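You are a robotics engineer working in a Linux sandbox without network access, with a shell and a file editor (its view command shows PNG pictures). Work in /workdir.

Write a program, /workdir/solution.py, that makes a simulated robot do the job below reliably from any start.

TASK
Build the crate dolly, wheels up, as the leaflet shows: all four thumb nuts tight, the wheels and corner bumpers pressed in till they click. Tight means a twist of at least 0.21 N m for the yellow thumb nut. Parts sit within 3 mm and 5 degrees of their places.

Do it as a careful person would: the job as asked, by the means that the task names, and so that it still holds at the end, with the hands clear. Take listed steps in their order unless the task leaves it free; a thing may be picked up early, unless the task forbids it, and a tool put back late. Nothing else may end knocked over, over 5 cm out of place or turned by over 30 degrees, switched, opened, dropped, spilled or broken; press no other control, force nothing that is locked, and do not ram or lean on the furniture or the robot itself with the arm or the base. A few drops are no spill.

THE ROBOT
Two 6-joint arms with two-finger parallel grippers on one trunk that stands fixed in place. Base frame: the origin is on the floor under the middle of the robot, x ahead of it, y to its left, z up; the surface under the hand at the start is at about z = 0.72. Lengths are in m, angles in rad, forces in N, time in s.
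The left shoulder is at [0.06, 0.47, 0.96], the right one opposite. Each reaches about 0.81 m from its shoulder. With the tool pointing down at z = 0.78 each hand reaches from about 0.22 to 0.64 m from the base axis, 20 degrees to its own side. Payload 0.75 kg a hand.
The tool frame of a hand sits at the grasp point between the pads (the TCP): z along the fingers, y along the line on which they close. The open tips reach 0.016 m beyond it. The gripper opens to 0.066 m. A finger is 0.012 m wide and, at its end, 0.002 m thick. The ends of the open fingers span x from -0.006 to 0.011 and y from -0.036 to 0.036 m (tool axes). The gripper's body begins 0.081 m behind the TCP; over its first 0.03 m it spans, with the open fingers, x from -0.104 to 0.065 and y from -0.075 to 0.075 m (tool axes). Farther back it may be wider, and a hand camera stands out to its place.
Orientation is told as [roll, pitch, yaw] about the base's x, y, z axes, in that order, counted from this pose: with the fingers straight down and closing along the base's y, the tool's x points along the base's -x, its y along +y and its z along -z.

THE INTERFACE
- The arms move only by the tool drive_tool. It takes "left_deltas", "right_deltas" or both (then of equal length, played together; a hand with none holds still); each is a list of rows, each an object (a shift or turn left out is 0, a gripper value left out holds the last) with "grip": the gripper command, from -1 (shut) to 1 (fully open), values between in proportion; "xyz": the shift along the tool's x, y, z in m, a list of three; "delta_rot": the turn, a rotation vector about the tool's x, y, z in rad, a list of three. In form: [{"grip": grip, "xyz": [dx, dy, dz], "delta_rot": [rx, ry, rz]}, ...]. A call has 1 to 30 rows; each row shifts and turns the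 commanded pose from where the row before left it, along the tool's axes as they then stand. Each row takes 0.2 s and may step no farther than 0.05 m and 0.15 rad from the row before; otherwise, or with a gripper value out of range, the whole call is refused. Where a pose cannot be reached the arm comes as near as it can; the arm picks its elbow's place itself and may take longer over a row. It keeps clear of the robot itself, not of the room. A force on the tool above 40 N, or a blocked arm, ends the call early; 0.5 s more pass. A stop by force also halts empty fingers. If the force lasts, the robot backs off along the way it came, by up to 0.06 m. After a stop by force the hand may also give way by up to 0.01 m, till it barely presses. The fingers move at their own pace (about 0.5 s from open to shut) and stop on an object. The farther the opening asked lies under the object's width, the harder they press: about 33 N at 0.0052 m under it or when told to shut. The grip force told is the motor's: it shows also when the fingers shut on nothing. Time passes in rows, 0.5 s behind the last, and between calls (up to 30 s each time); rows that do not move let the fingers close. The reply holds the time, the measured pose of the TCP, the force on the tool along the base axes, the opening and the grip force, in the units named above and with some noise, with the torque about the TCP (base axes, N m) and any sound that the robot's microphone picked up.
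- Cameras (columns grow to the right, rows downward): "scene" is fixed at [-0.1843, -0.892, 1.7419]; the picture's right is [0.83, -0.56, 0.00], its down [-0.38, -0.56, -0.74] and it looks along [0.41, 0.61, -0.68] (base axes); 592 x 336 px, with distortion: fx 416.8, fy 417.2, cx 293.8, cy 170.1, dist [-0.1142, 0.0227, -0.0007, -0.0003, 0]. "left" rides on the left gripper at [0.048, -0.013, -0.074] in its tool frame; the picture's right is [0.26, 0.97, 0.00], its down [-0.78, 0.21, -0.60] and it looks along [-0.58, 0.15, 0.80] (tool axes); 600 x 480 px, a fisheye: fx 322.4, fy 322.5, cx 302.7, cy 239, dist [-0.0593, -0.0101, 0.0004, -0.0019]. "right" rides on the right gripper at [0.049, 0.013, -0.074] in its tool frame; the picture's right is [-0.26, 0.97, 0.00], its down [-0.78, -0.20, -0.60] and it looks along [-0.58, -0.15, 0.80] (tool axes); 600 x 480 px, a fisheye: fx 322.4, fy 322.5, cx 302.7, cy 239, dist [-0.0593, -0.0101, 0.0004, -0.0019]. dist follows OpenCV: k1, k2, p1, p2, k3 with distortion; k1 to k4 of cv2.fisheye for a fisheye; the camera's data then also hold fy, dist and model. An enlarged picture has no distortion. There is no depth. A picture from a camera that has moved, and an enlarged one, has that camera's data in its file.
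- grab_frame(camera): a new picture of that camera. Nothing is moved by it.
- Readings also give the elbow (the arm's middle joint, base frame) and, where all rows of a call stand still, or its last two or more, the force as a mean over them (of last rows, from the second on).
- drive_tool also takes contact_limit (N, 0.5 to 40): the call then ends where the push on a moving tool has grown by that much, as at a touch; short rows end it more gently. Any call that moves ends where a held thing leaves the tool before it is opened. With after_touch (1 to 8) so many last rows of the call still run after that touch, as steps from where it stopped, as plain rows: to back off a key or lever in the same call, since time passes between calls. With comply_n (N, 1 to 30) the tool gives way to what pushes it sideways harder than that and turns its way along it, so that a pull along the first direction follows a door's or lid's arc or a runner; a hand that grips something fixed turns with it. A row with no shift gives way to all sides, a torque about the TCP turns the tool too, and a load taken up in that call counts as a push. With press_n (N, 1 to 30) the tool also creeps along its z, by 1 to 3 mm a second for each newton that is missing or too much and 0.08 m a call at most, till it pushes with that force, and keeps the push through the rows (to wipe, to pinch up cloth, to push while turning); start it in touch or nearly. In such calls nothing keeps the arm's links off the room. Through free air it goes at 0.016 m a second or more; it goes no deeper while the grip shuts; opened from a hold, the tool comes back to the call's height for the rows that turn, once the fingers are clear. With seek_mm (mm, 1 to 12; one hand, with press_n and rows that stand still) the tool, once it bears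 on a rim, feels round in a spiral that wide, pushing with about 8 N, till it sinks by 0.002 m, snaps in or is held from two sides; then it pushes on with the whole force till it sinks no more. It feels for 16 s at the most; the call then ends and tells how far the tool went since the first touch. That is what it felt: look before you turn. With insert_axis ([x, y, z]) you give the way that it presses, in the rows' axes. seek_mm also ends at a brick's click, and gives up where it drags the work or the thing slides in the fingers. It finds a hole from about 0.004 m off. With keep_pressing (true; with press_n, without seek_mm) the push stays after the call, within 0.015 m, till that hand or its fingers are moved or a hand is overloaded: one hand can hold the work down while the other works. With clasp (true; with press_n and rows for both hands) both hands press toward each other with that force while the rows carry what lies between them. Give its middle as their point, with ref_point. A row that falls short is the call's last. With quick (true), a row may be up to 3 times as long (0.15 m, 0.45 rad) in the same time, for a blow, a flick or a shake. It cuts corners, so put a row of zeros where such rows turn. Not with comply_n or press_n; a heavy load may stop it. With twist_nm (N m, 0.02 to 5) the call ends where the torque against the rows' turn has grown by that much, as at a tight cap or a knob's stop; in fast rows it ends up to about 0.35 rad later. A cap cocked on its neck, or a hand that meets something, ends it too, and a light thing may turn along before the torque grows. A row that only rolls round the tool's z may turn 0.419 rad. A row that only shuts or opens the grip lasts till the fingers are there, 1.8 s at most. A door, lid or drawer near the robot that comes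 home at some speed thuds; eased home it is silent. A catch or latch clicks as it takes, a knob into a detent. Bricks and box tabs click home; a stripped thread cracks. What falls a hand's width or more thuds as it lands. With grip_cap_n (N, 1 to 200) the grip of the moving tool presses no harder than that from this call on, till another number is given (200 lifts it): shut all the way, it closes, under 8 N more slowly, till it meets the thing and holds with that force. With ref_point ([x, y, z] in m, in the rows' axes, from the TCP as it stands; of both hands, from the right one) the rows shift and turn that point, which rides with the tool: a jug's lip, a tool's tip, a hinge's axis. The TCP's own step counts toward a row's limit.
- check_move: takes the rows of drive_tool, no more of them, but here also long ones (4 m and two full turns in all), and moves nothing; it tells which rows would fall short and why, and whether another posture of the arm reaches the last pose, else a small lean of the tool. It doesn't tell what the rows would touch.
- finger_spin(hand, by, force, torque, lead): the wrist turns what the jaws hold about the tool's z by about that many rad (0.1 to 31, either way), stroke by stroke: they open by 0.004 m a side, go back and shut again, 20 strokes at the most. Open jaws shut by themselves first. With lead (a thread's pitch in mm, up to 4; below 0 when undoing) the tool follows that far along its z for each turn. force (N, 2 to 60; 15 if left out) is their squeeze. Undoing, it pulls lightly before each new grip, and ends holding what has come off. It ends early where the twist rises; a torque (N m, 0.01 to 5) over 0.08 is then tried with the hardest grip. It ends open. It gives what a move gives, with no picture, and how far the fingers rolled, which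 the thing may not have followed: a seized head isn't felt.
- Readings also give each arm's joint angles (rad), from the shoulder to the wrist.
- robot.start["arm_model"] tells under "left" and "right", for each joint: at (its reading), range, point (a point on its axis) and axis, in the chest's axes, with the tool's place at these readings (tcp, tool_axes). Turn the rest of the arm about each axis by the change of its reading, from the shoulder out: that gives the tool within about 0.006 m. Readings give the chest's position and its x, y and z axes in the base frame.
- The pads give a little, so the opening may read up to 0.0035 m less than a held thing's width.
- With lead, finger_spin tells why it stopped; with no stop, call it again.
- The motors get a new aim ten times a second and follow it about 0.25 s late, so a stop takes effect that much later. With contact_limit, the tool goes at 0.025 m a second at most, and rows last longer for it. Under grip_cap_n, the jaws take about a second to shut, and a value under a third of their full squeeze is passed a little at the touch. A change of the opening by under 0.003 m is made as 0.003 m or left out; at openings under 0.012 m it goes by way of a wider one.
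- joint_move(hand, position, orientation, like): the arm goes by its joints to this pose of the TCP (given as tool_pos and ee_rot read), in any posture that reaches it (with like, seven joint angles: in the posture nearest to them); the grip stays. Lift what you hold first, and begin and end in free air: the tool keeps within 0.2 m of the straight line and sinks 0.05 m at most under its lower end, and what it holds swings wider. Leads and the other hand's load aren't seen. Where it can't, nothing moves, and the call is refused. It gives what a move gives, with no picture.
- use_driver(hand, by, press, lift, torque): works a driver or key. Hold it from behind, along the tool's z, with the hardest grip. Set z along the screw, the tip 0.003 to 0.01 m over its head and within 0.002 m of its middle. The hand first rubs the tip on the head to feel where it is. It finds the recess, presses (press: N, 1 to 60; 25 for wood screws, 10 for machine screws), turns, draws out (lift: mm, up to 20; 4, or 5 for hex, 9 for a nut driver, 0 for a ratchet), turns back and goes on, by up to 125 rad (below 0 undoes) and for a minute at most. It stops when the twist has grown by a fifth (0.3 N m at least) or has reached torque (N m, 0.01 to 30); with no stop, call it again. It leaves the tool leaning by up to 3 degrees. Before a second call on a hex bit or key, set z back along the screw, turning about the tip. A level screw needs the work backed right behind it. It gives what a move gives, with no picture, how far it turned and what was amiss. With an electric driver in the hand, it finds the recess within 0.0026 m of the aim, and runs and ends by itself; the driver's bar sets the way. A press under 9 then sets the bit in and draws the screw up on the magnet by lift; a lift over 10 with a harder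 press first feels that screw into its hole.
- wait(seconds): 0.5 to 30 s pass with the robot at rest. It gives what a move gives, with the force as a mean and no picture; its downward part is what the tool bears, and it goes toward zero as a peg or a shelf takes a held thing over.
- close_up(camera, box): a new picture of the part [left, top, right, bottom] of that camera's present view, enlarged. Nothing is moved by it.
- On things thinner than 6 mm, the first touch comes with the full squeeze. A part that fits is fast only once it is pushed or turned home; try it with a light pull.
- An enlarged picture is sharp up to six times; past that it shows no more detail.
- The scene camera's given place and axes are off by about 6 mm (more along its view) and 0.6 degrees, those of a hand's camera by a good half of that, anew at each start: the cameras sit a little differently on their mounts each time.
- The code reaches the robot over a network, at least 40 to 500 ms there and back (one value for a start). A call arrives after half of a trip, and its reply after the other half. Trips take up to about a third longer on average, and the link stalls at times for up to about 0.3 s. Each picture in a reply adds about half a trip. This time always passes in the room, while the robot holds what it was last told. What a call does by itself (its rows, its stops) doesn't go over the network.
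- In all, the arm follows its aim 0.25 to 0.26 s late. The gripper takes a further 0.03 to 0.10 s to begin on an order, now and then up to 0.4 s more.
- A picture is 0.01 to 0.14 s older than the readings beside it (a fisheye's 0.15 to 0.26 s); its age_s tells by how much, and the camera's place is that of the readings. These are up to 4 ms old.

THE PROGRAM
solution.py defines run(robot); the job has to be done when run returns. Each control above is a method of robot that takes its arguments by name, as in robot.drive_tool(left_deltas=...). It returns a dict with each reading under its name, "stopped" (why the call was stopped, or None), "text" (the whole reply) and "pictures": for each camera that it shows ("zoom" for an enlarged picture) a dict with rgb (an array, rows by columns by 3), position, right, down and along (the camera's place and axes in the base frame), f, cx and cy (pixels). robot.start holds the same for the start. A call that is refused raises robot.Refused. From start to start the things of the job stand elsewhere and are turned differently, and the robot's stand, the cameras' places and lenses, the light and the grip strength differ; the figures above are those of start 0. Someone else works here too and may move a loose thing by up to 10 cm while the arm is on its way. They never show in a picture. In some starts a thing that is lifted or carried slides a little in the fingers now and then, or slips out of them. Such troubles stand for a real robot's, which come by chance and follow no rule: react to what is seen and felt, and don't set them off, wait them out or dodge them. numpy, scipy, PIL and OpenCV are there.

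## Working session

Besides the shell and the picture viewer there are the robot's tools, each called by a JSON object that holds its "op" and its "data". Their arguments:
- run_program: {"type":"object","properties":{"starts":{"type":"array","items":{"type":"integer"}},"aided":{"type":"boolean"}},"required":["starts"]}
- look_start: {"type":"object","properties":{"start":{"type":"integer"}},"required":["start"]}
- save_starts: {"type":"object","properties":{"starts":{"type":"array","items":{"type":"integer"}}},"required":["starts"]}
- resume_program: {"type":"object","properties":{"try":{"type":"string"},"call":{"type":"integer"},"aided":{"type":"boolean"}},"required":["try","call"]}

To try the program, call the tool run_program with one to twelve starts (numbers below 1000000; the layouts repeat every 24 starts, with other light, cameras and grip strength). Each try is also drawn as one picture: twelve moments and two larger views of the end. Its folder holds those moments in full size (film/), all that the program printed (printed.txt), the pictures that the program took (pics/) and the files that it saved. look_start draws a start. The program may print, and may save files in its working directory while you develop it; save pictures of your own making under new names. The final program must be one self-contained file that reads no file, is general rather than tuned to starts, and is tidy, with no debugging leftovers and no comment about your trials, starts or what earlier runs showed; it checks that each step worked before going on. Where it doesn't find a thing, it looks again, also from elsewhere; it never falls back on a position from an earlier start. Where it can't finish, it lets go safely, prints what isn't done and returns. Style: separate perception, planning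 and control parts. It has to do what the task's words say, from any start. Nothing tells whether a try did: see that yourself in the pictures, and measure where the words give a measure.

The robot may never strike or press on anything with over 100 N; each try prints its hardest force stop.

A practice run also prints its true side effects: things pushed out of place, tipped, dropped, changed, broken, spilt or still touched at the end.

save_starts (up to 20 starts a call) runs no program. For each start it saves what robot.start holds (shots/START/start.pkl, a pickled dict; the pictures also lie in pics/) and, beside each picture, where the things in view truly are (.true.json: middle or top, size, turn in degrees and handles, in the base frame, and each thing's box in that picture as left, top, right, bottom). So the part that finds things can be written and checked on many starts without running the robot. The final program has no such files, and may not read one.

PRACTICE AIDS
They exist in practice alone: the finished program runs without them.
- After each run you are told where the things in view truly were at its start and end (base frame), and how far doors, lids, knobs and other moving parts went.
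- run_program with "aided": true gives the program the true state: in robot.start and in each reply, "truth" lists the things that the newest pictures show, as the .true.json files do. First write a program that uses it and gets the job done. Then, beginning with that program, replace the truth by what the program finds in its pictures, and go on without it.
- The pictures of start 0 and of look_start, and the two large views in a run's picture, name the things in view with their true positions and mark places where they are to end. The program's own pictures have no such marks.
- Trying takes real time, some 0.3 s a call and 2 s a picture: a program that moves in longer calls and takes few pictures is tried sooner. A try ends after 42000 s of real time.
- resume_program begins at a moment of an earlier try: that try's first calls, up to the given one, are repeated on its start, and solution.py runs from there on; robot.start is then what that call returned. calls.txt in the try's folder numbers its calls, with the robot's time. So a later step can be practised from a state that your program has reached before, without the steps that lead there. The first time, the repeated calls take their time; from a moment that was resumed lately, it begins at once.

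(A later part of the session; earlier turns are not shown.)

```bash
cd /workdir && cat src/p3_view.py src/p4_belief.py
```

```text
from p0_base import *
from p1_shape import *
# ======================================================================
# Perception: pictures, and fitting shapes to their edges
# ======================================================================

COLOUR_TRUST = np.array([0, 0.9, 0.6, 0.7, 0.4, 0.8, 0.8])


def ramp(value, low, high):
    return np.clip((value - low) / (high - low), 0, 1)


def edge_strength(gradient):
    """0 for the grain of a picture, towards 1 for a plain edge."""
    square = np.maximum(gradient - 0.006, 0) ** 2
    return square / (square + 0.022 ** 2)


class View:
    """One picture with its lens and the pose of its camera."""

    BINS = 8

    def __init__(self, picture):
        self.rgb = np.asarray(picture["rgb"])
        self.height, self.width = self.rgb.shape[:2]
        self.model = picture.get("model") if picture.get("dist") is not None else None
        self.dist = picture.get("dist")
        self.focal = np.array([picture["f"], picture.get("fy", picture["f"])], float)
        self.centre = np.array([picture["cx"], picture["cy"]], float)
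        axes = np.array([picture["right"], picture["down"], picture["along"]], float).T
        self.frame = pose(picture["position"], Rotation.from_matrix(axes).as_matrix())
        self.blockers = []
        self.tone = cv2.GaussianBlur(np.log(self.rgb.astype(np.float32) + 20), (0, 0), 0.8)
        self._cache = {}

    @property
    def eye(self):
        return self.frame[:3, 3]

    def project(self, points):
        local = (np.asarray(points, float) - self.eye) @ self.frame[:3, :3]
        if self.model == "fisheye":
            off_axis = np.maximum(np.hypot(local[..., 0], local[..., 1]), 1e-9)
            angle = np.minimum(np.arctan2(off_axis, local[..., 2]), 1.5)
            flat = local[..., :2] * (self._fisheye(angle) / off_axis)[..., None]
        else:
            flat = local[..., :2] / np.maximum(local[..., 2:], 1e-4)
            if self.model:
                flat = self._radial(flat)
        return flat * self.focal + self.centre

    def _fisheye(self, angle):
        k1, k2, k3, k4 = self.dist
        square = angle * angle
        return angle * (1 + square * (k1 + square * (k2 + square * (k3 + square * k4))))

    def _radial(self, flat):
        k1, k2, p1, p2, k3 = self.dist
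        x, y = flat[..., 0], flat[..., 1]
        square = np.minimum(x * x + y * y, 1.5)
        gain = 1 + square * (k1 + square * (k2 + square * k3))
        return np.stack([x * gain + 2 * p1 * x * y + p2 * (square + 2 * x * x),
                         y * gain + 2 * p2 * x * y + p1 * (square + 2 * y * y)], -1)

    def contains(self, pixels, border=3):
        inside = ((pixels[..., 0] > border) & (pixels[..., 0] < self.width - 1 - border)
                  & (pixels[..., 1] > border) & (pixels[..., 1] < self.height - 1 - border))
        if self.model == "fisheye":
            inside &= np.linalg.norm(pixels - self.centre, axis=-1) < 0.49 * self.width
        return inside

    def sees(self, points, bodies=()):
        seen = self.contains(self.project(points))
        for body in (*self.blockers, *bodies):
            if seen.any():
                seen[seen] = ~body.hides(self.eye, points[seen])
        return seen

    def sample(self, image, pixels):
        """The image's values at a table of pixels."""
        return cv2.remap(image, np.asarray(pixels, np.float32), None, cv2.INTER_LINEAR,
                         borderMode=cv2.BORDER_REPLICATE)

    def cached(self, key, make):
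        if key not in self._cache:
            self._cache[key] = make()
        return self._cache[key]

    def chroma(self):
        """Yellowness and redness, with the light's colour cast taken out."""
        red, green, blue = cv2.split(self.tone)
        yellowness, redness = (red + green) / 2 - blue, red - green
        grey = (np.abs(yellowness) < 0.18) & (np.abs(redness) < 0.18) & (green > 4.5) & (self.rgb.max(2) < 250)
        if grey.sum() > 2000:
            yellowness -= np.median(yellowness[grey][::7])
            redness -= np.median(redness[grey][::7])
        return yellowness, redness

    def colour(self, name):
        """A picture that steps by about 1 between a thing of this colour and what is round it."""
        def make():
            if name in ("light", "dark"):
                return self.tone.mean(2) * (3.0 if name == "light" else -3.0)
            yellowness, redness = self.cached("chroma", self.chroma)
            if name == "blue":
                return ramp(-yellowness, 0.12, 0.38)
            if name == "red":
                return ramp(redness, 0.25, 0.5)
            if name == "yellow":
                return ramp(yellowness, 0.35, 0.65) * ramp(redness, 0.55, 0.4)
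            return (ramp(yellowness, 0.07, 0.15) * ramp(yellowness, 0.65, 0.5) * ramp(redness, 0.2, 0.1)
                    * ramp(self.tone[..., 1], 3.9, 4.2))
        return self.cached(name, make)

    def edge_maps(self, blur):
        """How near each pixel is to an edge, for each direction of its normal; coarser with more blur."""
        def sharp():
            dx = cv2.Sobel(self.tone, cv2.CV_32F, 1, 0, scale=1 / 8)
            dy = cv2.Sobel(self.tone, cv2.CV_32F, 0, 1, scale=1 / 8)
            xx, xy, yy = (cv2.transform(product, np.full((1, 3), 1 / 3)) for product in (dx * dx, dx * dy, dy * dy))
            spread = np.hypot(xx - yy, 2 * xy) + 1e-12
            size = np.sqrt(spread)
            strength = edge_strength(size) * (size > 0.75 * cv2.dilate(size, np.ones((3, 3), np.uint8)))
            cosine, sine = (xx - yy) / spread, 2 * xy / spread
            return [(255 * strength * np.clip(2 * math.cos(a) * cosine + 2 * math.sin(a) * sine - 1, 0, 1))
                    .astype(np.uint8) for a in np.arange(self.BINS) * 2 * math.pi / self.BINS]

        def make():
            step = max(1, blur // 4)
            box = np.ones((2 * (blur // 2) + 1,) * 2, np.uint8)
            maps = np.array([cv2.GaussianBlur(cv2.dilate(m, box)[::step, ::step], (0, 0), 0.6 * blur / step)
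                             for m in self.cached("edges", sharp)])
            maps[:, [0, -1], :] = maps[:, :, [0, -1]] = 0
            return maps
        return self.cached(("edges", blur), make)


class Outline:
    """The edge points of some bodies that a view shows, spread evenly over the picture."""

    def __init__(self, view, bodies, others=(), spacing=4.0):
        self.view = view
        pieces = []
        for body in bodies:
            points, tangents, outward, colours, weights = body.shape.outline(carry(inverse(body.frame), view.eye))
            axes = body.frame[:3, :3].T
            pieces.append((carry(body.frame, points), tangents @ axes, outward @ axes, colours, weights * body.weight))
        points, tangents, outward, colours, weights = (np.concatenate(piece) for piece in zip(*pieces))
        pixels = view.project(points)
        keep = view.contains(pixels) & (np.abs((tangents * unit(points - view.eye)).sum(1)) < 0.968)
        keep = np.flatnonzero(keep)
        keep = keep[view.sees(points[keep], (*bodies, *others))]
        keep = keep[np.unique((pixels[keep] // spacing).astype(int) @ (1, 4096), return_index=True)[1]]
        self.points, self.pixels, self.colours, self.weights = points[keep], pixels[keep], colours[keep], weights[keep]
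        along, out = (view.project(self.points + 0.1 * MM * way[keep]) - self.pixels for way in (tangents, outward))
        normals = unit(along)[:, ::-1] * (1, -1)
        self.normals = normals * np.where((normals * out).sum(1) < 0, -1, 1)[:, None]

    def __len__(self):
        return len(self.points)

    def thin_out(self, count, random):
        """Keep so many points, the weighty ones rather, which then all count the same."""
        chances = np.cumsum(self.weights)
        keep = np.searchsorted(chances, (np.arange(count) + random.random()) / count * chances[-1])
        keep, repeats = np.unique(keep, return_counts=True)
        self.points, self.pixels, self.normals = self.points[keep], self.pixels[keep], self.normals[keep]
        self.colours, self.weights = self.colours[keep], repeats / count

    def flow(self, pivot):
        """Pixels moved by each point per unit of twist about the pivot: (points, 2, 6)."""
        step = 0.05 * MM
        shift = np.stack([self.view.project(self.points + step * axis) - self.pixels for axis in np.eye(3)], -1) / step
        return np.concatenate([shift, np.cross((self.points - pivot)[:, None, :], shift)], -1)

    def colour_steps(self, pixels, gap):
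        """For a row of pixels for each point: how well the colours to both sides suit its edge."""
        factors = np.ones(pixels.shape[:2], np.float32)
        for index in np.unique(self.colours[self.colours > 0]):
            own = self.colours == index
            image, side = self.view.colour(COLOURS[index]), gap * self.normals[own, None, :]
            step = self.view.sample(image, pixels[own] - side) - self.view.sample(image, pixels[own] + side)
            factors[own] = 1 - COLOUR_TRUST[index] * ramp(step, 0.6, 0.1)
        return factors

    def scores(self, shifts, blur):
        """How well the outline lies on edges, for each column of a table of shifts of its points."""
        maps, step = self.view.edge_maps(blur), max(1, blur // 4)
        pixels = self.pixels[:, None, :].astype(np.float32) + shifts
        columns = np.clip(pixels[..., 0] / step + 0.5, 0, maps.shape[2] - 1).astype(np.int32)
        rows = np.clip(pixels[..., 1] / step + 0.5, 0, maps.shape[1] - 1).astype(np.int32)
        bins = np.round(np.arctan2(self.normals[:, 1], self.normals[:, 0]) / math.pi * View.BINS).astype(int)
        near = maps[bins[:, None] % View.BINS, rows, columns] * self.colour_steps(pixels, 1.5 + 0.7 * blur)
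        return self.weights @ near / (255 * self.weights.sum())

    def edges_found(self, reach):
        """Offsets and strengths of the picture's edges along each point's normal."""
        steps = np.arange(-reach - 2, reach + 3, dtype=float)
        across = self.pixels[:, None, :] + steps[None, :, None] * self.normals[:, None, :]
        along = self.normals[:, None, ::-1] * (1, -1)
        left, middle, right = (self.view.sample(self.view.tone, across + k * along) for k in (-1.3, 0, 1.3))
        profile = (left + middle + right) / 3
        normal = np.sqrt(((profile[:, 2:] - profile[:, :-2]) ** 2).mean(2)) / 2
        sideways = np.sqrt(((right - left) ** 2).mean(2))[:, 2:-2] / 2.6
        before, here, after = normal[:, :-2], normal[:, 1:-1], normal[:, 2:]
        peak = (here >= before) & (here > after) & (sideways < 0.6 * here)
        offsets = steps[2:-2] + 0.5 * (before - after) / np.minimum(before - 2 * here + after, -1e-9)
        strengths = edge_strength(here) * self.colour_steps(across[:, 2:-2], 2.5)
        return np.where(peak, offsets, 0), np.where(peak, strengths, 0)


class Fit:
    """A fitted twist about a pivot, the share of the outline that bears it out, and what the edges tell."""

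    def __init__(self, pivot, twist):
        self.pivot, self.twist = pivot, twist
        self.support, self.count = 0.0, 0
        self.information, self.evidence = np.zeros((6, 6)), np.zeros(6)

    @property
    def motion(self):
        return twisted(np.eye(4), self.twist, self.pivot)


def moved_bodies(bodies, motion):
    return [Body(b.shape, motion @ b.frame, b.margin, b.weight) for b in bodies]


def search_motion(view, bodies, others, pivot, spread, keep=3):
    """Twists that bring the outlines roughly onto edges, best first: a shrinking random search."""
    random = np.random.default_rng(0)
    outline = Outline(view, bodies, others, spacing=5.0)
    if len(outline) < 5:
        return [np.zeros(6)]
    outline.thin_out(240, random)
    flow = (outline.flow(pivot) @ spread).astype(np.float32)
    gains, modes = np.linalg.eigh(np.einsum("n,nij,nik->jk", outline.weights, flow, flow))
    gains = np.sqrt(np.maximum(gains, 1e-9))

    def score(trials, blur):
        shifts = (flow @ trials.T.astype(np.float32)).transpose(0, 2, 1)
        return outline.scores(shifts, blur) - 0.004 * (trials * trials).sum(1)

    def distinct(trials, scores, apart, count):
        scaled, chosen = trials @ modes * gains, []
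        while len(chosen) < count and scores.max() > -np.inf:
            chosen.append(scores.argmax())
            scores[np.linalg.norm(scaled - scaled[chosen[-1]], axis=1) < apart] = -np.inf
        return trials[chosen]

    blurs = [b for b in (16, 8, 4) if b < 0.8 * gains.max()] + [2]
    trials = np.vstack([np.zeros(6), 1.2 * random.standard_normal((600 * len(blurs), 6))])
    for blur in blurs:
        trials = distinct(trials, score(trials, blur), blur, 12)
        for size in (1.0, 0.7, 0.4):
            steps = random.standard_normal((len(trials), 32, 6)) * np.minimum(size * blur / gains, 0.6)
            steps[:, 0] = 0
            near = trials[:, None] + steps @ modes.T
            best = score(near.reshape(-1, 6), blur).reshape(len(trials), -1).argmax(1)
            trials = near[np.arange(len(trials)), best]
    return list(distinct(trials, score(trials, 2), 3, keep) @ spread.T)


def refine_motion(view, bodies, others, pivot, spread, twist, widths=(4.0, 2.0, 1.0)):
    """Least squares on the nearest edges, with the spread as the prior."""
    prior = np.linalg.inv(spread @ spread.T)
    fit = Fit(pivot, twist)
    for width in widths:
        outline = Outline(view, moved_bodies(bodies, fit.motion), others)
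        if len(outline) < 5:
            return Fit(pivot, twist)
        rates = np.einsum("ni,nij->nj", outline.normals, outline.flow(pivot + fit.twist[:3]))
        offsets, strengths = outline.edges_found(int(2.5 * width) + 1)
        rows, step = np.arange(len(rates)), np.zeros(6)
        for scale in np.geomspace(width, max(0.5 * width, 0.7), 5):
            misses = offsets - (rates @ step)[:, None]
            weights = strengths / (1 + (misses / (1.5 * scale)) ** 2) ** 2
            best = weights.argmax(1)
            weight, miss = weights[rows, best] * outline.weights, misses[rows, best]
            weighted = rates * weight[:, None] / (1.5 * scale) ** 2
            fit.information = weighted.T @ rates
            step = step + np.linalg.solve(prior + fit.information, weighted.T @ miss - prior @ (fit.twist + step))
        fit.twist = np.r_[fit.twist[:3] + step[:3], turn_vector(turn(step[3:]) @ turn(fit.twist[3:]))]
        fit.evidence = (prior + fit.information) @ fit.twist
        fit.support, fit.count = float(weight.sum() / outline.weights.sum()), len(weight)
    return fit


def fit_bodies(view, bodies, pivot, spread, others=(), search=True):
    """The rigid motion of the bodies that lays their outlines on the edges in the view."""
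    spread = np.diag(spread) if np.ndim(spread) == 1 else spread
    starts = [np.zeros(6), *(search_motion(view, bodies, others, pivot, spread) if search else [])]
    fits = [refine_motion(view, bodies, others, pivot, spread, twist) for twist in starts]
    return max(fits, key=lambda fit: fit.support - 0.004 * np.square(np.linalg.solve(spread, fit.twist)).sum())
from p0_base import *
from p2_kin import *
from p1b_kit import *
from p3_view import *
# ======================================================================
# Perception: where the hands, the mat and the deck truly are
# ======================================================================

class Belief:
    """A Kalman filter over the errors of both arms' readings and the poses of the mat and deck.

    An arm's error is an offset of each joint, a give in proportion to its load,
    and a small rest that is forgotten as the joint moves on.
    """

    OFFSET = np.array([15, 15, 25, 25, 30, 25]) * 1e-3
    GIVE = np.array([0, 15, 15, 15, 15, 0]) * 1e-3
    REST = np.array([1.5, 1.5, 2, 2.5, 2.5, 2.5]) * 1e-3
    MEMORY = 0.4
    NUDGE = np.array([0.5, 0.5, 0.1, 0.3, 0.5, 2]) * 1e-3
    BLUR = np.array([0.15, 0.15, 0.15, 0.6, 0.6, 0.6]) * 1e-3

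    def __init__(self, chains):
        self.chains = chains
        self.slots = {"left": slice(0, 18), "right": slice(18, 36), "mat": slice(36, 42), "deck": slice(42, 48)}
        self.errors = {side: np.zeros((3, 6)) for side in chains}
        self.angles = {}
        self.frames = {}
        self.covariance = np.diag(np.r_[np.tile(np.r_[self.OFFSET, self.GIVE, self.REST], 2), np.zeros(12)] ** 2)

    def weights(self, side, q):
        return np.array([np.ones(6), self.chains[side].loads(q), np.ones(6)])

    def error(self, side, q):
        return (self.errors[side] * self.weights(side, q)).sum(0)

    def true_tool(self, side, q):
        return self.chains[side].forward(q + self.error(side, q))

    def reading_for(self, side, tool):
        """The joint readings at which the tool truly has this pose."""
        q = self.chains[side].solve(tool)
        return q - self.error(side, q)

    def follow(self, side, q):
        """Forget the rest of the error as far as the arm has moved."""
        kept = np.exp(-np.linalg.norm(q - self.angles.get(side, q)) / self.MEMORY)
        self.angles[side] = q
        rest = np.arange(48)[self.slots[side]][12:]
        self.errors[side][2] *= kept
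        self.covariance[rest] *= kept
        self.covariance[:, rest] *= kept
        self.covariance[rest, rest] += (1 - kept ** 2) * self.REST ** 2

    def place(self, name, frame, spread):
        slot = self.slots[name]
        self.frames[name] = frame
        self.covariance[slot] = self.covariance[:, slot] = 0
        self.loosen(name, spread)

    def loosen(self, name, spread):
        slot = self.slots[name]
        self.covariance[slot, slot] += np.diag(np.square(spread))

    def rates(self, side, name, pivot):
        """How the thing seems to move about the pivot, to the hand's camera, with each unknown."""
        q = self.angles[side]
        _, points, axes = self.chains[side].links(q)
        joints = np.vstack([np.cross(axes, pivot - points).T, axes.T])
        rates = np.zeros((6, 48))
        rates[:, self.slots[side]] = -np.hstack([joints * w for w in self.weights(side, q)])
        if name:
            own = np.eye(6)
            own[:3, 3:] = np.cross(np.eye(3), pivot - self.frames[name][:3, 3]).T
            rates[:, self.slots[name]] = own
        return rates

    def doubted(self, side, name, doubt):
        """The covariance, widened for an arm that has jumped or a deck that has been nudged."""
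        extra = np.zeros(48)
        extra[self.slots[side]][12:] = self.REST
        extra[self.slots["deck"]] = self.NUDGE * (name == "deck")
        return self.covariance + np.diag(np.square(doubt * extra))

    def spread(self, side, name, pivot, doubt=0):
        rates = self.rates(side, name, pivot)
        return rates @ self.doubted(side, name, doubt) @ rates.T + np.diag(self.BLUR ** 2)

    def learn(self, side, name, fit):
        """Take in what a fit tells, with as much doubt as its surprise calls for."""
        def likelihood(doubt):
            prior = self.spread(side, name, fit.pivot, doubt)
            mix = np.eye(6) + fit.information @ prior
            return fit.evidence @ prior @ np.linalg.solve(mix, fit.evidence) - np.linalg.slogdet(mix)[1]

        doubt = max((0, 1, 2, 4, 8), key=lambda d: likelihood(d) - 3 * math.log2(1 + d))
        rates = self.rates(side, name, fit.pivot)
        mix = np.eye(6) + fit.information @ self.spread(side, name, fit.pivot, doubt)
        self.covariance = self.doubted(side, name, doubt)
        gain = self.covariance @ rates.T @ np.linalg.inv(mix)
        step = gain @ fit.evidence
        self.covariance -= gain @ fit.information @ rates @ self.covariance
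        self.covariance = (self.covariance + self.covariance.T) / 2
        for key in self.errors:
            self.errors[key] += step[self.slots[key]].reshape(3, 6)
        for key in self.frames:
            self.frames[key] = twisted(self.frames[key], step[self.slots[key]])
        return doubt
```

```bash
cd /workdir && cat src/p4b_world.py src/p6_sight.py src/replay.py src/xlog.py src/dev.py
```

```text
from p0_base import *
from p1b_kit import *
# ======================================================================
# The state of the job: parts, seats, and what carries them
# ======================================================================

KINDS = ("brace", "fork", "nut", "wheel", "bumper")
COUNTS = {"brace": 2, "fork": 4, "nut": 4, "wheel": 4, "bumper": 4}


class Part:
    """A part at a pose on the mat or the deck, or in a hand."""

    def __init__(self, kind, carrier, local, score=0.0):
        self.kind, self.carrier, self.local, self.score = kind, carrier, local, score
        self.seat = None


class Seat:
    """A place on the deck for a part; a nut or a wheel goes onto the fork of its host seat."""

    def __init__(self, kind, name, local, host=None):
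        self.kind, self.name, self.local, self.host = kind, name, local, host
        self.part, self.done = None, False


def make_seats():
    rows = {1: "far", -1: "near"}
    seats = [Seat("brace", rows[sx], pose((sx * ROW, 0, 0))) for sx in rows]
    for sx, sy in CORNERS:
        name = rows[sx] + (" left" if sy > 0 else " right")
        fork = Seat("fork", name, pose((sx * ROW, sy * PIN, BRACE_THICKNESS), about_z((1 - sy) * math.pi / 2)))
        seats += [fork,
                  Seat("nut", name, pose((sx * ROW, sy * STUD, BRACE_THICKNESS + PLATE_THICKNESS)), fork),
                  Seat("wheel", name, fork.local @ pose((0, 0, AXLE_HEIGHT), Z_TO_X), fork),
                  Seat("bumper", name, pose((sx * PEG_X, sy * PEG_Y, 0)))]
    return seats


class World:
    def __init__(self, belief):
        self.belief = belief
        self.parts = []
        self.seats = make_seats()
        self.last_seen = {}

    @property
    def mat(self):
        return self.belief.frames["mat"]

    @property
    def deck(self):
        return self.belief.frames["deck"]

    def carrier_frame(self, carrier):
        if carrier in self.belief.frames:
            return self.belief.frames[carrier]
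        return self.belief.true_tool(carrier, self.belief.angles[carrier])

    def frame(self, part):
        return self.carrier_frame(part.carrier) @ part.local

    def put(self, part, frame, carrier=None):
        part.carrier = carrier or ("deck" if self.over_deck(frame[:3, 3]) else "mat")
        part.local = inverse(self.carrier_frame(part.carrier)) @ frame

    def forget(self, part):
        self.parts.remove(part)
        self.last_seen[part.kind] = self.frame(part)[:3, 3]

    def loose(self, kind=None):
        return [p for p in self.parts if not p.seat and p.carrier in ("mat", "deck") and kind in (None, p.kind)]

    def over_deck(self, points):
        local = carry(inverse(self.deck), points)
        return (np.abs(local[..., :2]) < DECK_HALF).all(-1)

    def over_mat(self, points, margin=0.0):
        return (np.abs(carry(inverse(self.mat), points)[..., :2]) < MAT_HALF + margin).all(-1)

    def ground(self, points):
        """The height of the table, the mat or the deck under these points."""
        flat = np.asarray(points)[..., :2]
        deck, mat = (frame[2, 3] - (flat - frame[:2, 3]) @ frame[:2, 2] / frame[2, 2] for frame in (self.deck, self.mat))
        level = np.concatenate([flat, mat[..., None]], -1)
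        return np.where(self.over_deck(level), deck, mat - MAT_THICKNESS * ~self.over_mat(level))

    def body(self, thing, margin=-0.3 * MM, weight=1.0):
        if thing in ("mat", "deck"):
            return Body(SHAPES[thing], self.belief.frames[thing], margin, weight)
        return Body(SHAPES[thing.kind], self.frame(thing), margin, weight)

    def bodies(self, margin=0.0, without=()):
        return [self.body(thing, margin) for thing in ("deck", *self.parts) if thing not in without]
from p0_base import *
from p1b_kit import *
from p3_view import *
from p4b_world import *
from p5_hand import *
# ======================================================================
# Perception: finding the deck and the parts
# ======================================================================

TABLE_LOW, TABLE_HIGH = np.array([0.225, -0.70]), np.array([0.80, 0.64])


def table_grid(cell, low=TABLE_LOW, high=TABLE_HIGH):
    xs, ys = np.meshgrid(np.arange(low[0], high[0], cell), np.arange(low[1], high[1], cell), indexing="ij")
    return np.stack([xs, ys, np.full_like(xs, MAT_TOP)], -1)


def find_deck(views):
    """The pose of the blue rectangle of the deck's size, and how well the views agree with it."""
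    cell = 5 * MM
    grid = shifted_points(table_grid(cell, TABLE_LOW - 0.08), DECK_THICKNESS)
    votes, voters = np.zeros(grid.shape[:2]), np.zeros(grid.shape[:2])
    for view in views:
        pixels = view.project(grid)
        blue = view.sample(view.colour("blue"), pixels)
        seen = view.sees(grid.reshape(-1, 3)).reshape(blue.shape)
        seen &= (blue > 0.5) | (view.sample(view.tone, pixels).mean(2) > 4.2)
        votes += seen * (2 * blue - 1)
        voters += seen
    votes = (votes / np.maximum(voters, 1)).astype(np.float32)
    around = table_grid(cell, (-0.3, -0.3), (0.3 + cell / 2,) * 2)
    found = []
    for yaw in np.arange(-30, 31, 3) * DEG:
        beyond = (np.abs(around @ about_z(yaw))[..., :2] - DECK_HALF).max(-1)
        pattern = np.where(beyond < 0, 1, np.where(beyond < 0.035, -1, 0)).astype(np.float32)
        match = cv2.filter2D(votes, -1, pattern / np.abs(pattern).sum(), borderType=cv2.BORDER_CONSTANT)
        found.append((match.max(), pose(grid.reshape(-1, 3)[match.argmax()], about_z(yaw))))
    return max(found, key=lambda item: item[0])


def shifted_points(points, rise):
    return points + rise * EZ


def resting(kind, tilts, turns, period=2 * math.pi, axis=EY):
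    """Poses of a part that lies on the plane z = 0 with its middle over the origin."""
    points = SHAPES[kind].edges[:, :3]
    middle = (points.min(0) + points.max(0)) / 2
    poses = []
    for tilt in tilts:
        for yaw in np.arange(turns) * period / turns:
            axes = about_z(yaw) @ turn(axis * tilt * DEG)
            poses.append(pose(np.r_[-(axes @ middle)[:2], -(points @ axes[2]).min()], axes))
    return poses


class Looks:
    """How to find one kind of part: its colour, the size and height of that patch, and the ways it may lie."""

    def __init__(self, colour, size, height, least, reach, blur, usual, rare):
        self.colour, self.size, self.height, self.least = colour, size, height, least
        self.blur, self.usual, self.rare = blur, usual, rare
        self.shifts = table_grid(0.9 * blur * MM, (-reach, -reach), (reach + MM,) * 2).reshape(-1, 3) * (1, 1, 0)


LOOKS = {
    "brace": Looks("light", 0.02, 0.014, 0.9, 0.12, 16,
                   resting("brace", [0], 24, math.pi), resting("brace", [90], 24, math.pi)),
    "fork": Looks("brass", 0.018, 0.012, 0.25, 0.036, 4,
                  resting("fork", [0], 36), resting("fork", [90, -90], 24) + resting("fork", [147], 24, axis=EX)),
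    "nut": Looks("yellow", 0.013, 0.014, 0.3, 0.011, 4,
                 resting("nut", [0], 1), resting("nut", [38, 90], 10) + resting("nut", [180], 1)),
    "wheel": Looks("red", 0.015, 0.027, 0.1, 0.018, 4,
                   resting("wheel", [0], 1) + resting("wheel", [90], 12, math.pi), resting("wheel", [24], 8)),
    "bumper": Looks("dark", 0.016, 0.013, 0.7, 0.011, 4,
                    resting("bumper", [0], 1), resting("bumper", [15, 90], 10) + resting("bumper", [180], 1)),
}


class Sight:
    """Takes pictures with the hands and keeps the belief and the world up to date with them."""

    SURE, SHOWN, GONE = 0.6, 0.42, 0.2
    RANGE = 0.36

    def __init__(self, rig, world):
        self.rig, self.belief, self.world = rig, rig.belief, world
        for side, hand in rig.hands.items():
            view = View(rig.robot.start["pictures"][side])
            hand.given_mount = hand.mount = inverse(read_pose(rig.robot.start, side)) @ view.frame

    def take(self, hand, picture=None):
        view = View(picture or self.rig.robot.grab_frame(camera=hand.side)["pictures"][hand.side])
        hand.note(view.frame @ inverse(hand.given_mount))
        self.place(hand, view)
        return view

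    def place(self, hand, view):
        tool = hand.tool
        view.frame = tool @ hand.mount
        view.blockers = finger_bodies(tool, hand.width, 2.5 * MM)

    def calibrate(self, hand, view):
        """Find how the camera sits on its mount from where it shows the fingers."""
        view.frame, view.blockers = hand.mount, []
        fit = fit_bodies(view, finger_bodies(np.eye(4), hand.width, -0.3 * MM), hand.mount[:3, 3],
                         np.r_[[3 * MM] * 3, [0.004] * 3])
        if fit.support > self.SHOWN:
            hand.mount = inverse(fit.motion) @ hand.mount
        self.place(hand, view)
        return fit

    def anchor(self, hand, view, name):
        """Fit the mat or the deck, and learn from it where it and the hand are."""
        seated = [part for part in self.world.parts if part.seat] if name == "deck" else []
        bodies = [self.world.body(name), *(self.world.body(part, weight=0.4) for part in seated)]
        others = self.world.bodies(2.5 * MM, without=(name, *seated))
        pivot = hand.tool[:3, 3]
        spread = np.linalg.cholesky(self.belief.spread(hand.side, name, pivot, doubt=3))
        fit = fit_bodies(view, bodies, pivot, spread, others)
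        fit.taken = fit.count > 40 and fit.support > 0.36
        if fit.taken:
            fit.doubt = self.belief.learn(hand.side, name, fit)
            self.place(hand, view)
        return fit

    def look(self, hand):
        view = self.take(hand)
        view.anchors = {name: self.anchor(hand, view, name) for name in ("deck", "mat")}
        return view

    def refit(self, view, part, spread, frame=None):
        """The part's pose near the given or the known one, and the fit that found it."""
        frame = self.world.frame(part) if frame is None else frame
        fit = fit_bodies(view, [Body(SHAPES[part.kind], frame)], carry(frame, MIDDLES[part.kind]), spread,
                         self.world.bodies(without=(part,)))
        return fit.motion @ frame, fit

    def share_seen(self, view, kind, frame, others):
        """How much of a part at this pose nothing hides."""
        return view.sees(carry(frame, SHAPES[kind].outline(carry(inverse(frame), view.eye))[0][::5]), others).mean()

    def patches(self, view, kind):
        """Places on the table that stand out in the colour of this kind of part."""
        looks, cell = LOOKS[kind], 4 * MM
        grid = table_grid(cell, np.maximum(TABLE_LOW, view.eye[:2] - 0.36), np.minimum(TABLE_HIGH, view.eye[:2] + 0.36))
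        if min(grid.shape[:2]) < 3:
            return []
        grid[..., 2] = self.world.ground(grid) + looks.height
        seen = view.sees(grid.reshape(-1, 3)).reshape(grid.shape[:2]).astype(np.float32)
        colour = view.sample(view.colour(looks.colour), view.project(grid))
        inner, outer = (cv2.GaussianBlur(colour * seen, (0, 0), size) / (cv2.GaussianBlur(seen, (0, 0), size) + 1e-3)
                        for size in (0.5 * looks.size / cell, 1.8 * looks.size / cell))
        contrast = (inner - outer) * seen
        peaks = (contrast > looks.least) & (contrast >= cv2.dilate(contrast, np.ones((9, 9), np.uint8)))
        return grid[peaks][np.argsort(-contrast[peaks])]

    def best_pose(self, view, kind, point, rests, others):
        """The best fit of a part that lies near the point in one of these ways."""
        looks, trials = LOOKS[kind], []
        ground = np.r_[point[:2], self.world.ground(point)]
        for rest in rests:
            frame = shifted(rest, ground)
            outline = Outline(view, [Body(SHAPES[kind], frame)], spacing=5.0)
            if len(outline) > 10:
                outline.thin_out(70, np.random.default_rng(0))
                shifts = view.project(outline.points[:, None] + looks.shifts) - outline.pixels[:, None]
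                scores = outline.scores(shifts.astype(np.float32), looks.blur)
                trials.append((scores.max(), shifted(frame, looks.shifts[scores.argmax()])))
        best = (0.0, None)
        for _, frame in sorted(trials, key=lambda trial: -trial[0])[:3]:
            middle = carry(frame, MIDDLES[kind])
            flat = self.world.over_mat(middle, -0.03) or not self.world.over_mat(middle, 0.03)
            rise, lean = (1.5 * MM, 0.03) if flat and not self.world.over_deck(middle) else (4 * MM, 0.12)
            spread = np.array([0.8 * looks.blur * MM] * 2 + [rise, lean, lean, 0.1])
            fit = fit_bodies(view, [Body(SHAPES[kind], frame)], middle, spread, others, search=kind == "brace")
            score = fit.support * min(1, 1.3 * self.share_seen(view, kind, fit.motion @ frame, others))
            best = max(best, (score, fit.motion @ frame), key=lambda item: item[0])
        return best

    def identify(self, view, kind, point, without=()):
        """The score and the pose of a part of this kind near the point."""
        others = [body for body in self.world.bodies(without=without)
                  if np.linalg.norm(body.frame[:2, 3] - point[:2]) < 0.3]
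        score, frame = self.best_pose(view, kind, point, LOOKS[kind].usual, others)
        if 0.1 < score < self.SURE + 0.1:
            rare_score, rare_frame = self.best_pose(view, kind, point, LOOKS[kind].rare, others)
            if rare_score > score + 0.06:
                return rare_score, rare_frame
        return score, frame

    def recheck(self, view, part):
        """Refit a loose part that should be in plain view, and forget it if it is not there."""
        frame = self.world.frame(part)
        if np.linalg.norm(frame[:3, 3] - view.eye) > self.RANGE:
            return
        share = self.share_seen(view, part.kind, frame, self.world.bodies(without=(part,)))
        if share > (0.4 if part.kind == "brace" else 0.75):
            frame, fit = self.refit(view, part, np.array([2.5 * MM, 2.5 * MM, 1 * MM, 0.02, 0.02, 0.04]))
            if fit.support < self.GONE:
                self.world.forget(part)
            elif fit.support * share > 0.85 * part.score:
                self.world.put(part, frame)
                part.score = max(part.score, fit.support * share)

    def admit(self, kind, score, frame):
        """Add a part that was found, unless a surer one is in that place."""
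        new = Body(SHAPES[kind], frame)
        rivals = [part for part in self.world.parts if part.carrier in ("mat", "deck") and min(
            new.distance(carry(self.world.frame(part), CORES[part.kind])).min(),
            self.world.body(part).distance(carry(frame, CORES[kind])).min()) < 0]
        if all(not part.seat and part.score < score for part in rivals):
            part = Part(kind, "mat", frame, score)
            self.world.put(part, frame)
            self.world.parts = [other for other in self.world.parts if other not in rivals] + [part]
            return part

    def scan(self, view, kinds=KINDS[1:]):
        """Bring the list of loose parts up to date with a view."""
        for part in self.world.loose():
            self.recheck(view, part)
        for kind in kinds:
            for point in self.patches(view, kind):
                unsure = [part for part in self.world.loose() if part.score < self.SURE]
                known = self.world.bodies(5 * MM, without=(*unsure, "deck"))
                if kind == "bumper":
                    known.append(Body(SHAPES["fixtures"], self.world.mat, 8 * MM))
                if np.linalg.norm(point - view.eye) < self.RANGE and view.sees(point[None], known)[0]:
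                    score, frame = self.identify(view, kind, point, without=unsure)
                    if score > self.SHOWN:
                        self.admit(kind, score, frame)
"""development: look at the pictures of a logged run again"""
import sys,time,pickle,glob,os,json
from p6_sight import *
from dev import overlay,montage
from xlog import load
cv2.setNumThreads(1)
np.set_printoptions(precision=1,suppress=True,linewidth=220)
class Fake: pass
def pic(f):
    p=json.load(open(f[:-4]+'.json')); p['rgb']=cv2.imread(f)[:,:,::-1].copy(); return p
def replay(run):
    d=glob.glob(f'/workdir/runs/{run}')[0]; log=load(d); fs=sorted(glob.glob(d+'/pics/*.png'))
    r=Fake(); r.start=log[0][3]
    for f in fs[:3]: r.start['pictures'][os.path.basename(f)[4:-4]]=pic(f)
    rig=Rig(r); w=World(rig.belief); s=Sight(rig,w)
    def frames():
        k=3
        for n,name,kw,rep,t in log[1:]:
            if name in('grab_frame','close_up'):
                f=fs[k]; k+=1
                if kw['camera']!='scene' and name=='grab_frame': yield n,rig.hands[kw['camera']],pic(f)
            elif 'left_width' in rep: rig.read(rep)
    return r,rig,w,s,frames()
def begin(r,rig,w,s):
    vs=[s.take(rig.hands[c],r.start['pictures'][c]) for c in SIDES]
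    sc,D=find_deck(vs+[View(r.start['pictures']['scene'])])
    rig.belief.place('deck',D,[.015,.015,.0003,.001,.001,.04]); rig.belief.place('mat',D@inverse(DECK_HOME),[.003,.003,.0003,.0005,.0005,.005])
    C=rig.belief.covariance; a,b=rig.belief.slots['deck'],rig.belief.slots['mat']
    T=np.diag([1,1,0,0,0,1.])@C[a,a]; C[b,b]+=T; C[a,b]=C[b,a]=T
    for y in (-.172,.172): w.parts.append(Part('brace','mat',pose((BLOCK_X,y,BLOCK_HEIGHT))))
    return vs
"""development logger: wraps the robot, keeps every call and reply in log.pkl"""
import pickle, time
class Logged:
    def __init__(s, robot):
        s._r=robot; s.start=robot.start; s.Refused=robot.Refused; s._f=open('log.pkl','wb'); s._n=0; s._t=time.time(); s._dump('start',{},robot.start)
    def _dump(s,name,kw,r):
        r={k:v for k,v in r.items()}
        r['pictures']={c:{a:b for a,b in p.items() if a!='rgb'} for c,p in r.get('pictures',{}).items()}
        pickle.dump((s._n,name,kw,r,time.time()-s._t),s._f); s._f.flush()
    def __getattr__(s,name):
        f=getattr(s._r,name)
        def call(**kw):
            r=f(**kw); s._n+=1; s._dump(name,kw,r); return r
        return call
def load(run):
    out=[]
    with open(run+'/log.pkl','rb') as f:
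        while True:
            try: out.append(pickle.load(f))
            except EOFError: return out
import json,glob,cv2,numpy as np,sys
from p0_base import *
from p1_shape import *
from p3_view import *
def rundir(r): return sorted(glob.glob(f'/workdir/runs/{r}*'))[0]
def picture(r,n,cam='*'):
    f=glob.glob(f'{rundir(r)}/pics/{n:03d}_{cam}.png')[0]
    p=json.load(open(f[:-4]+'.json')); p['rgb']=cv2.imread(f)[:,:,::-1].copy(); return p
def overlay(view,bodies,others=(),scale=1.0,box=None,gamma=0.75,spacing=3):
    im=(255*(view.rgb[:,:,::-1]/255.)**gamma).astype(np.uint8)
    x0,y0=(box[0],box[1]) if box else (0,0)
    if box: im=im[box[1]:box[3],box[0]:box[2]]
    im=cv2.resize(im,None,fx=scale,fy=scale,interpolation=cv2.INTER_CUBIC)
    if bodies:
        o=Outline(view,bodies,others,spacing=spacing)
        if len(o):
            off,st=o.edges_found(3); w=(st/(1+(off/1.05)**2)**2).max(1)
            for p,ww in zip(o.pixels,w):
                q=((p-(x0,y0)+0.5)*scale-0.5)*16
                cv2.circle(im,(int(q[0]),int(q[1])),12,(0,255,0) if ww>0.3 else (0,0,255),-1,cv2.LINE_AA,4)
    return im
sys.path.insert(0,'/workdir/tmp')
from mont import montage
```

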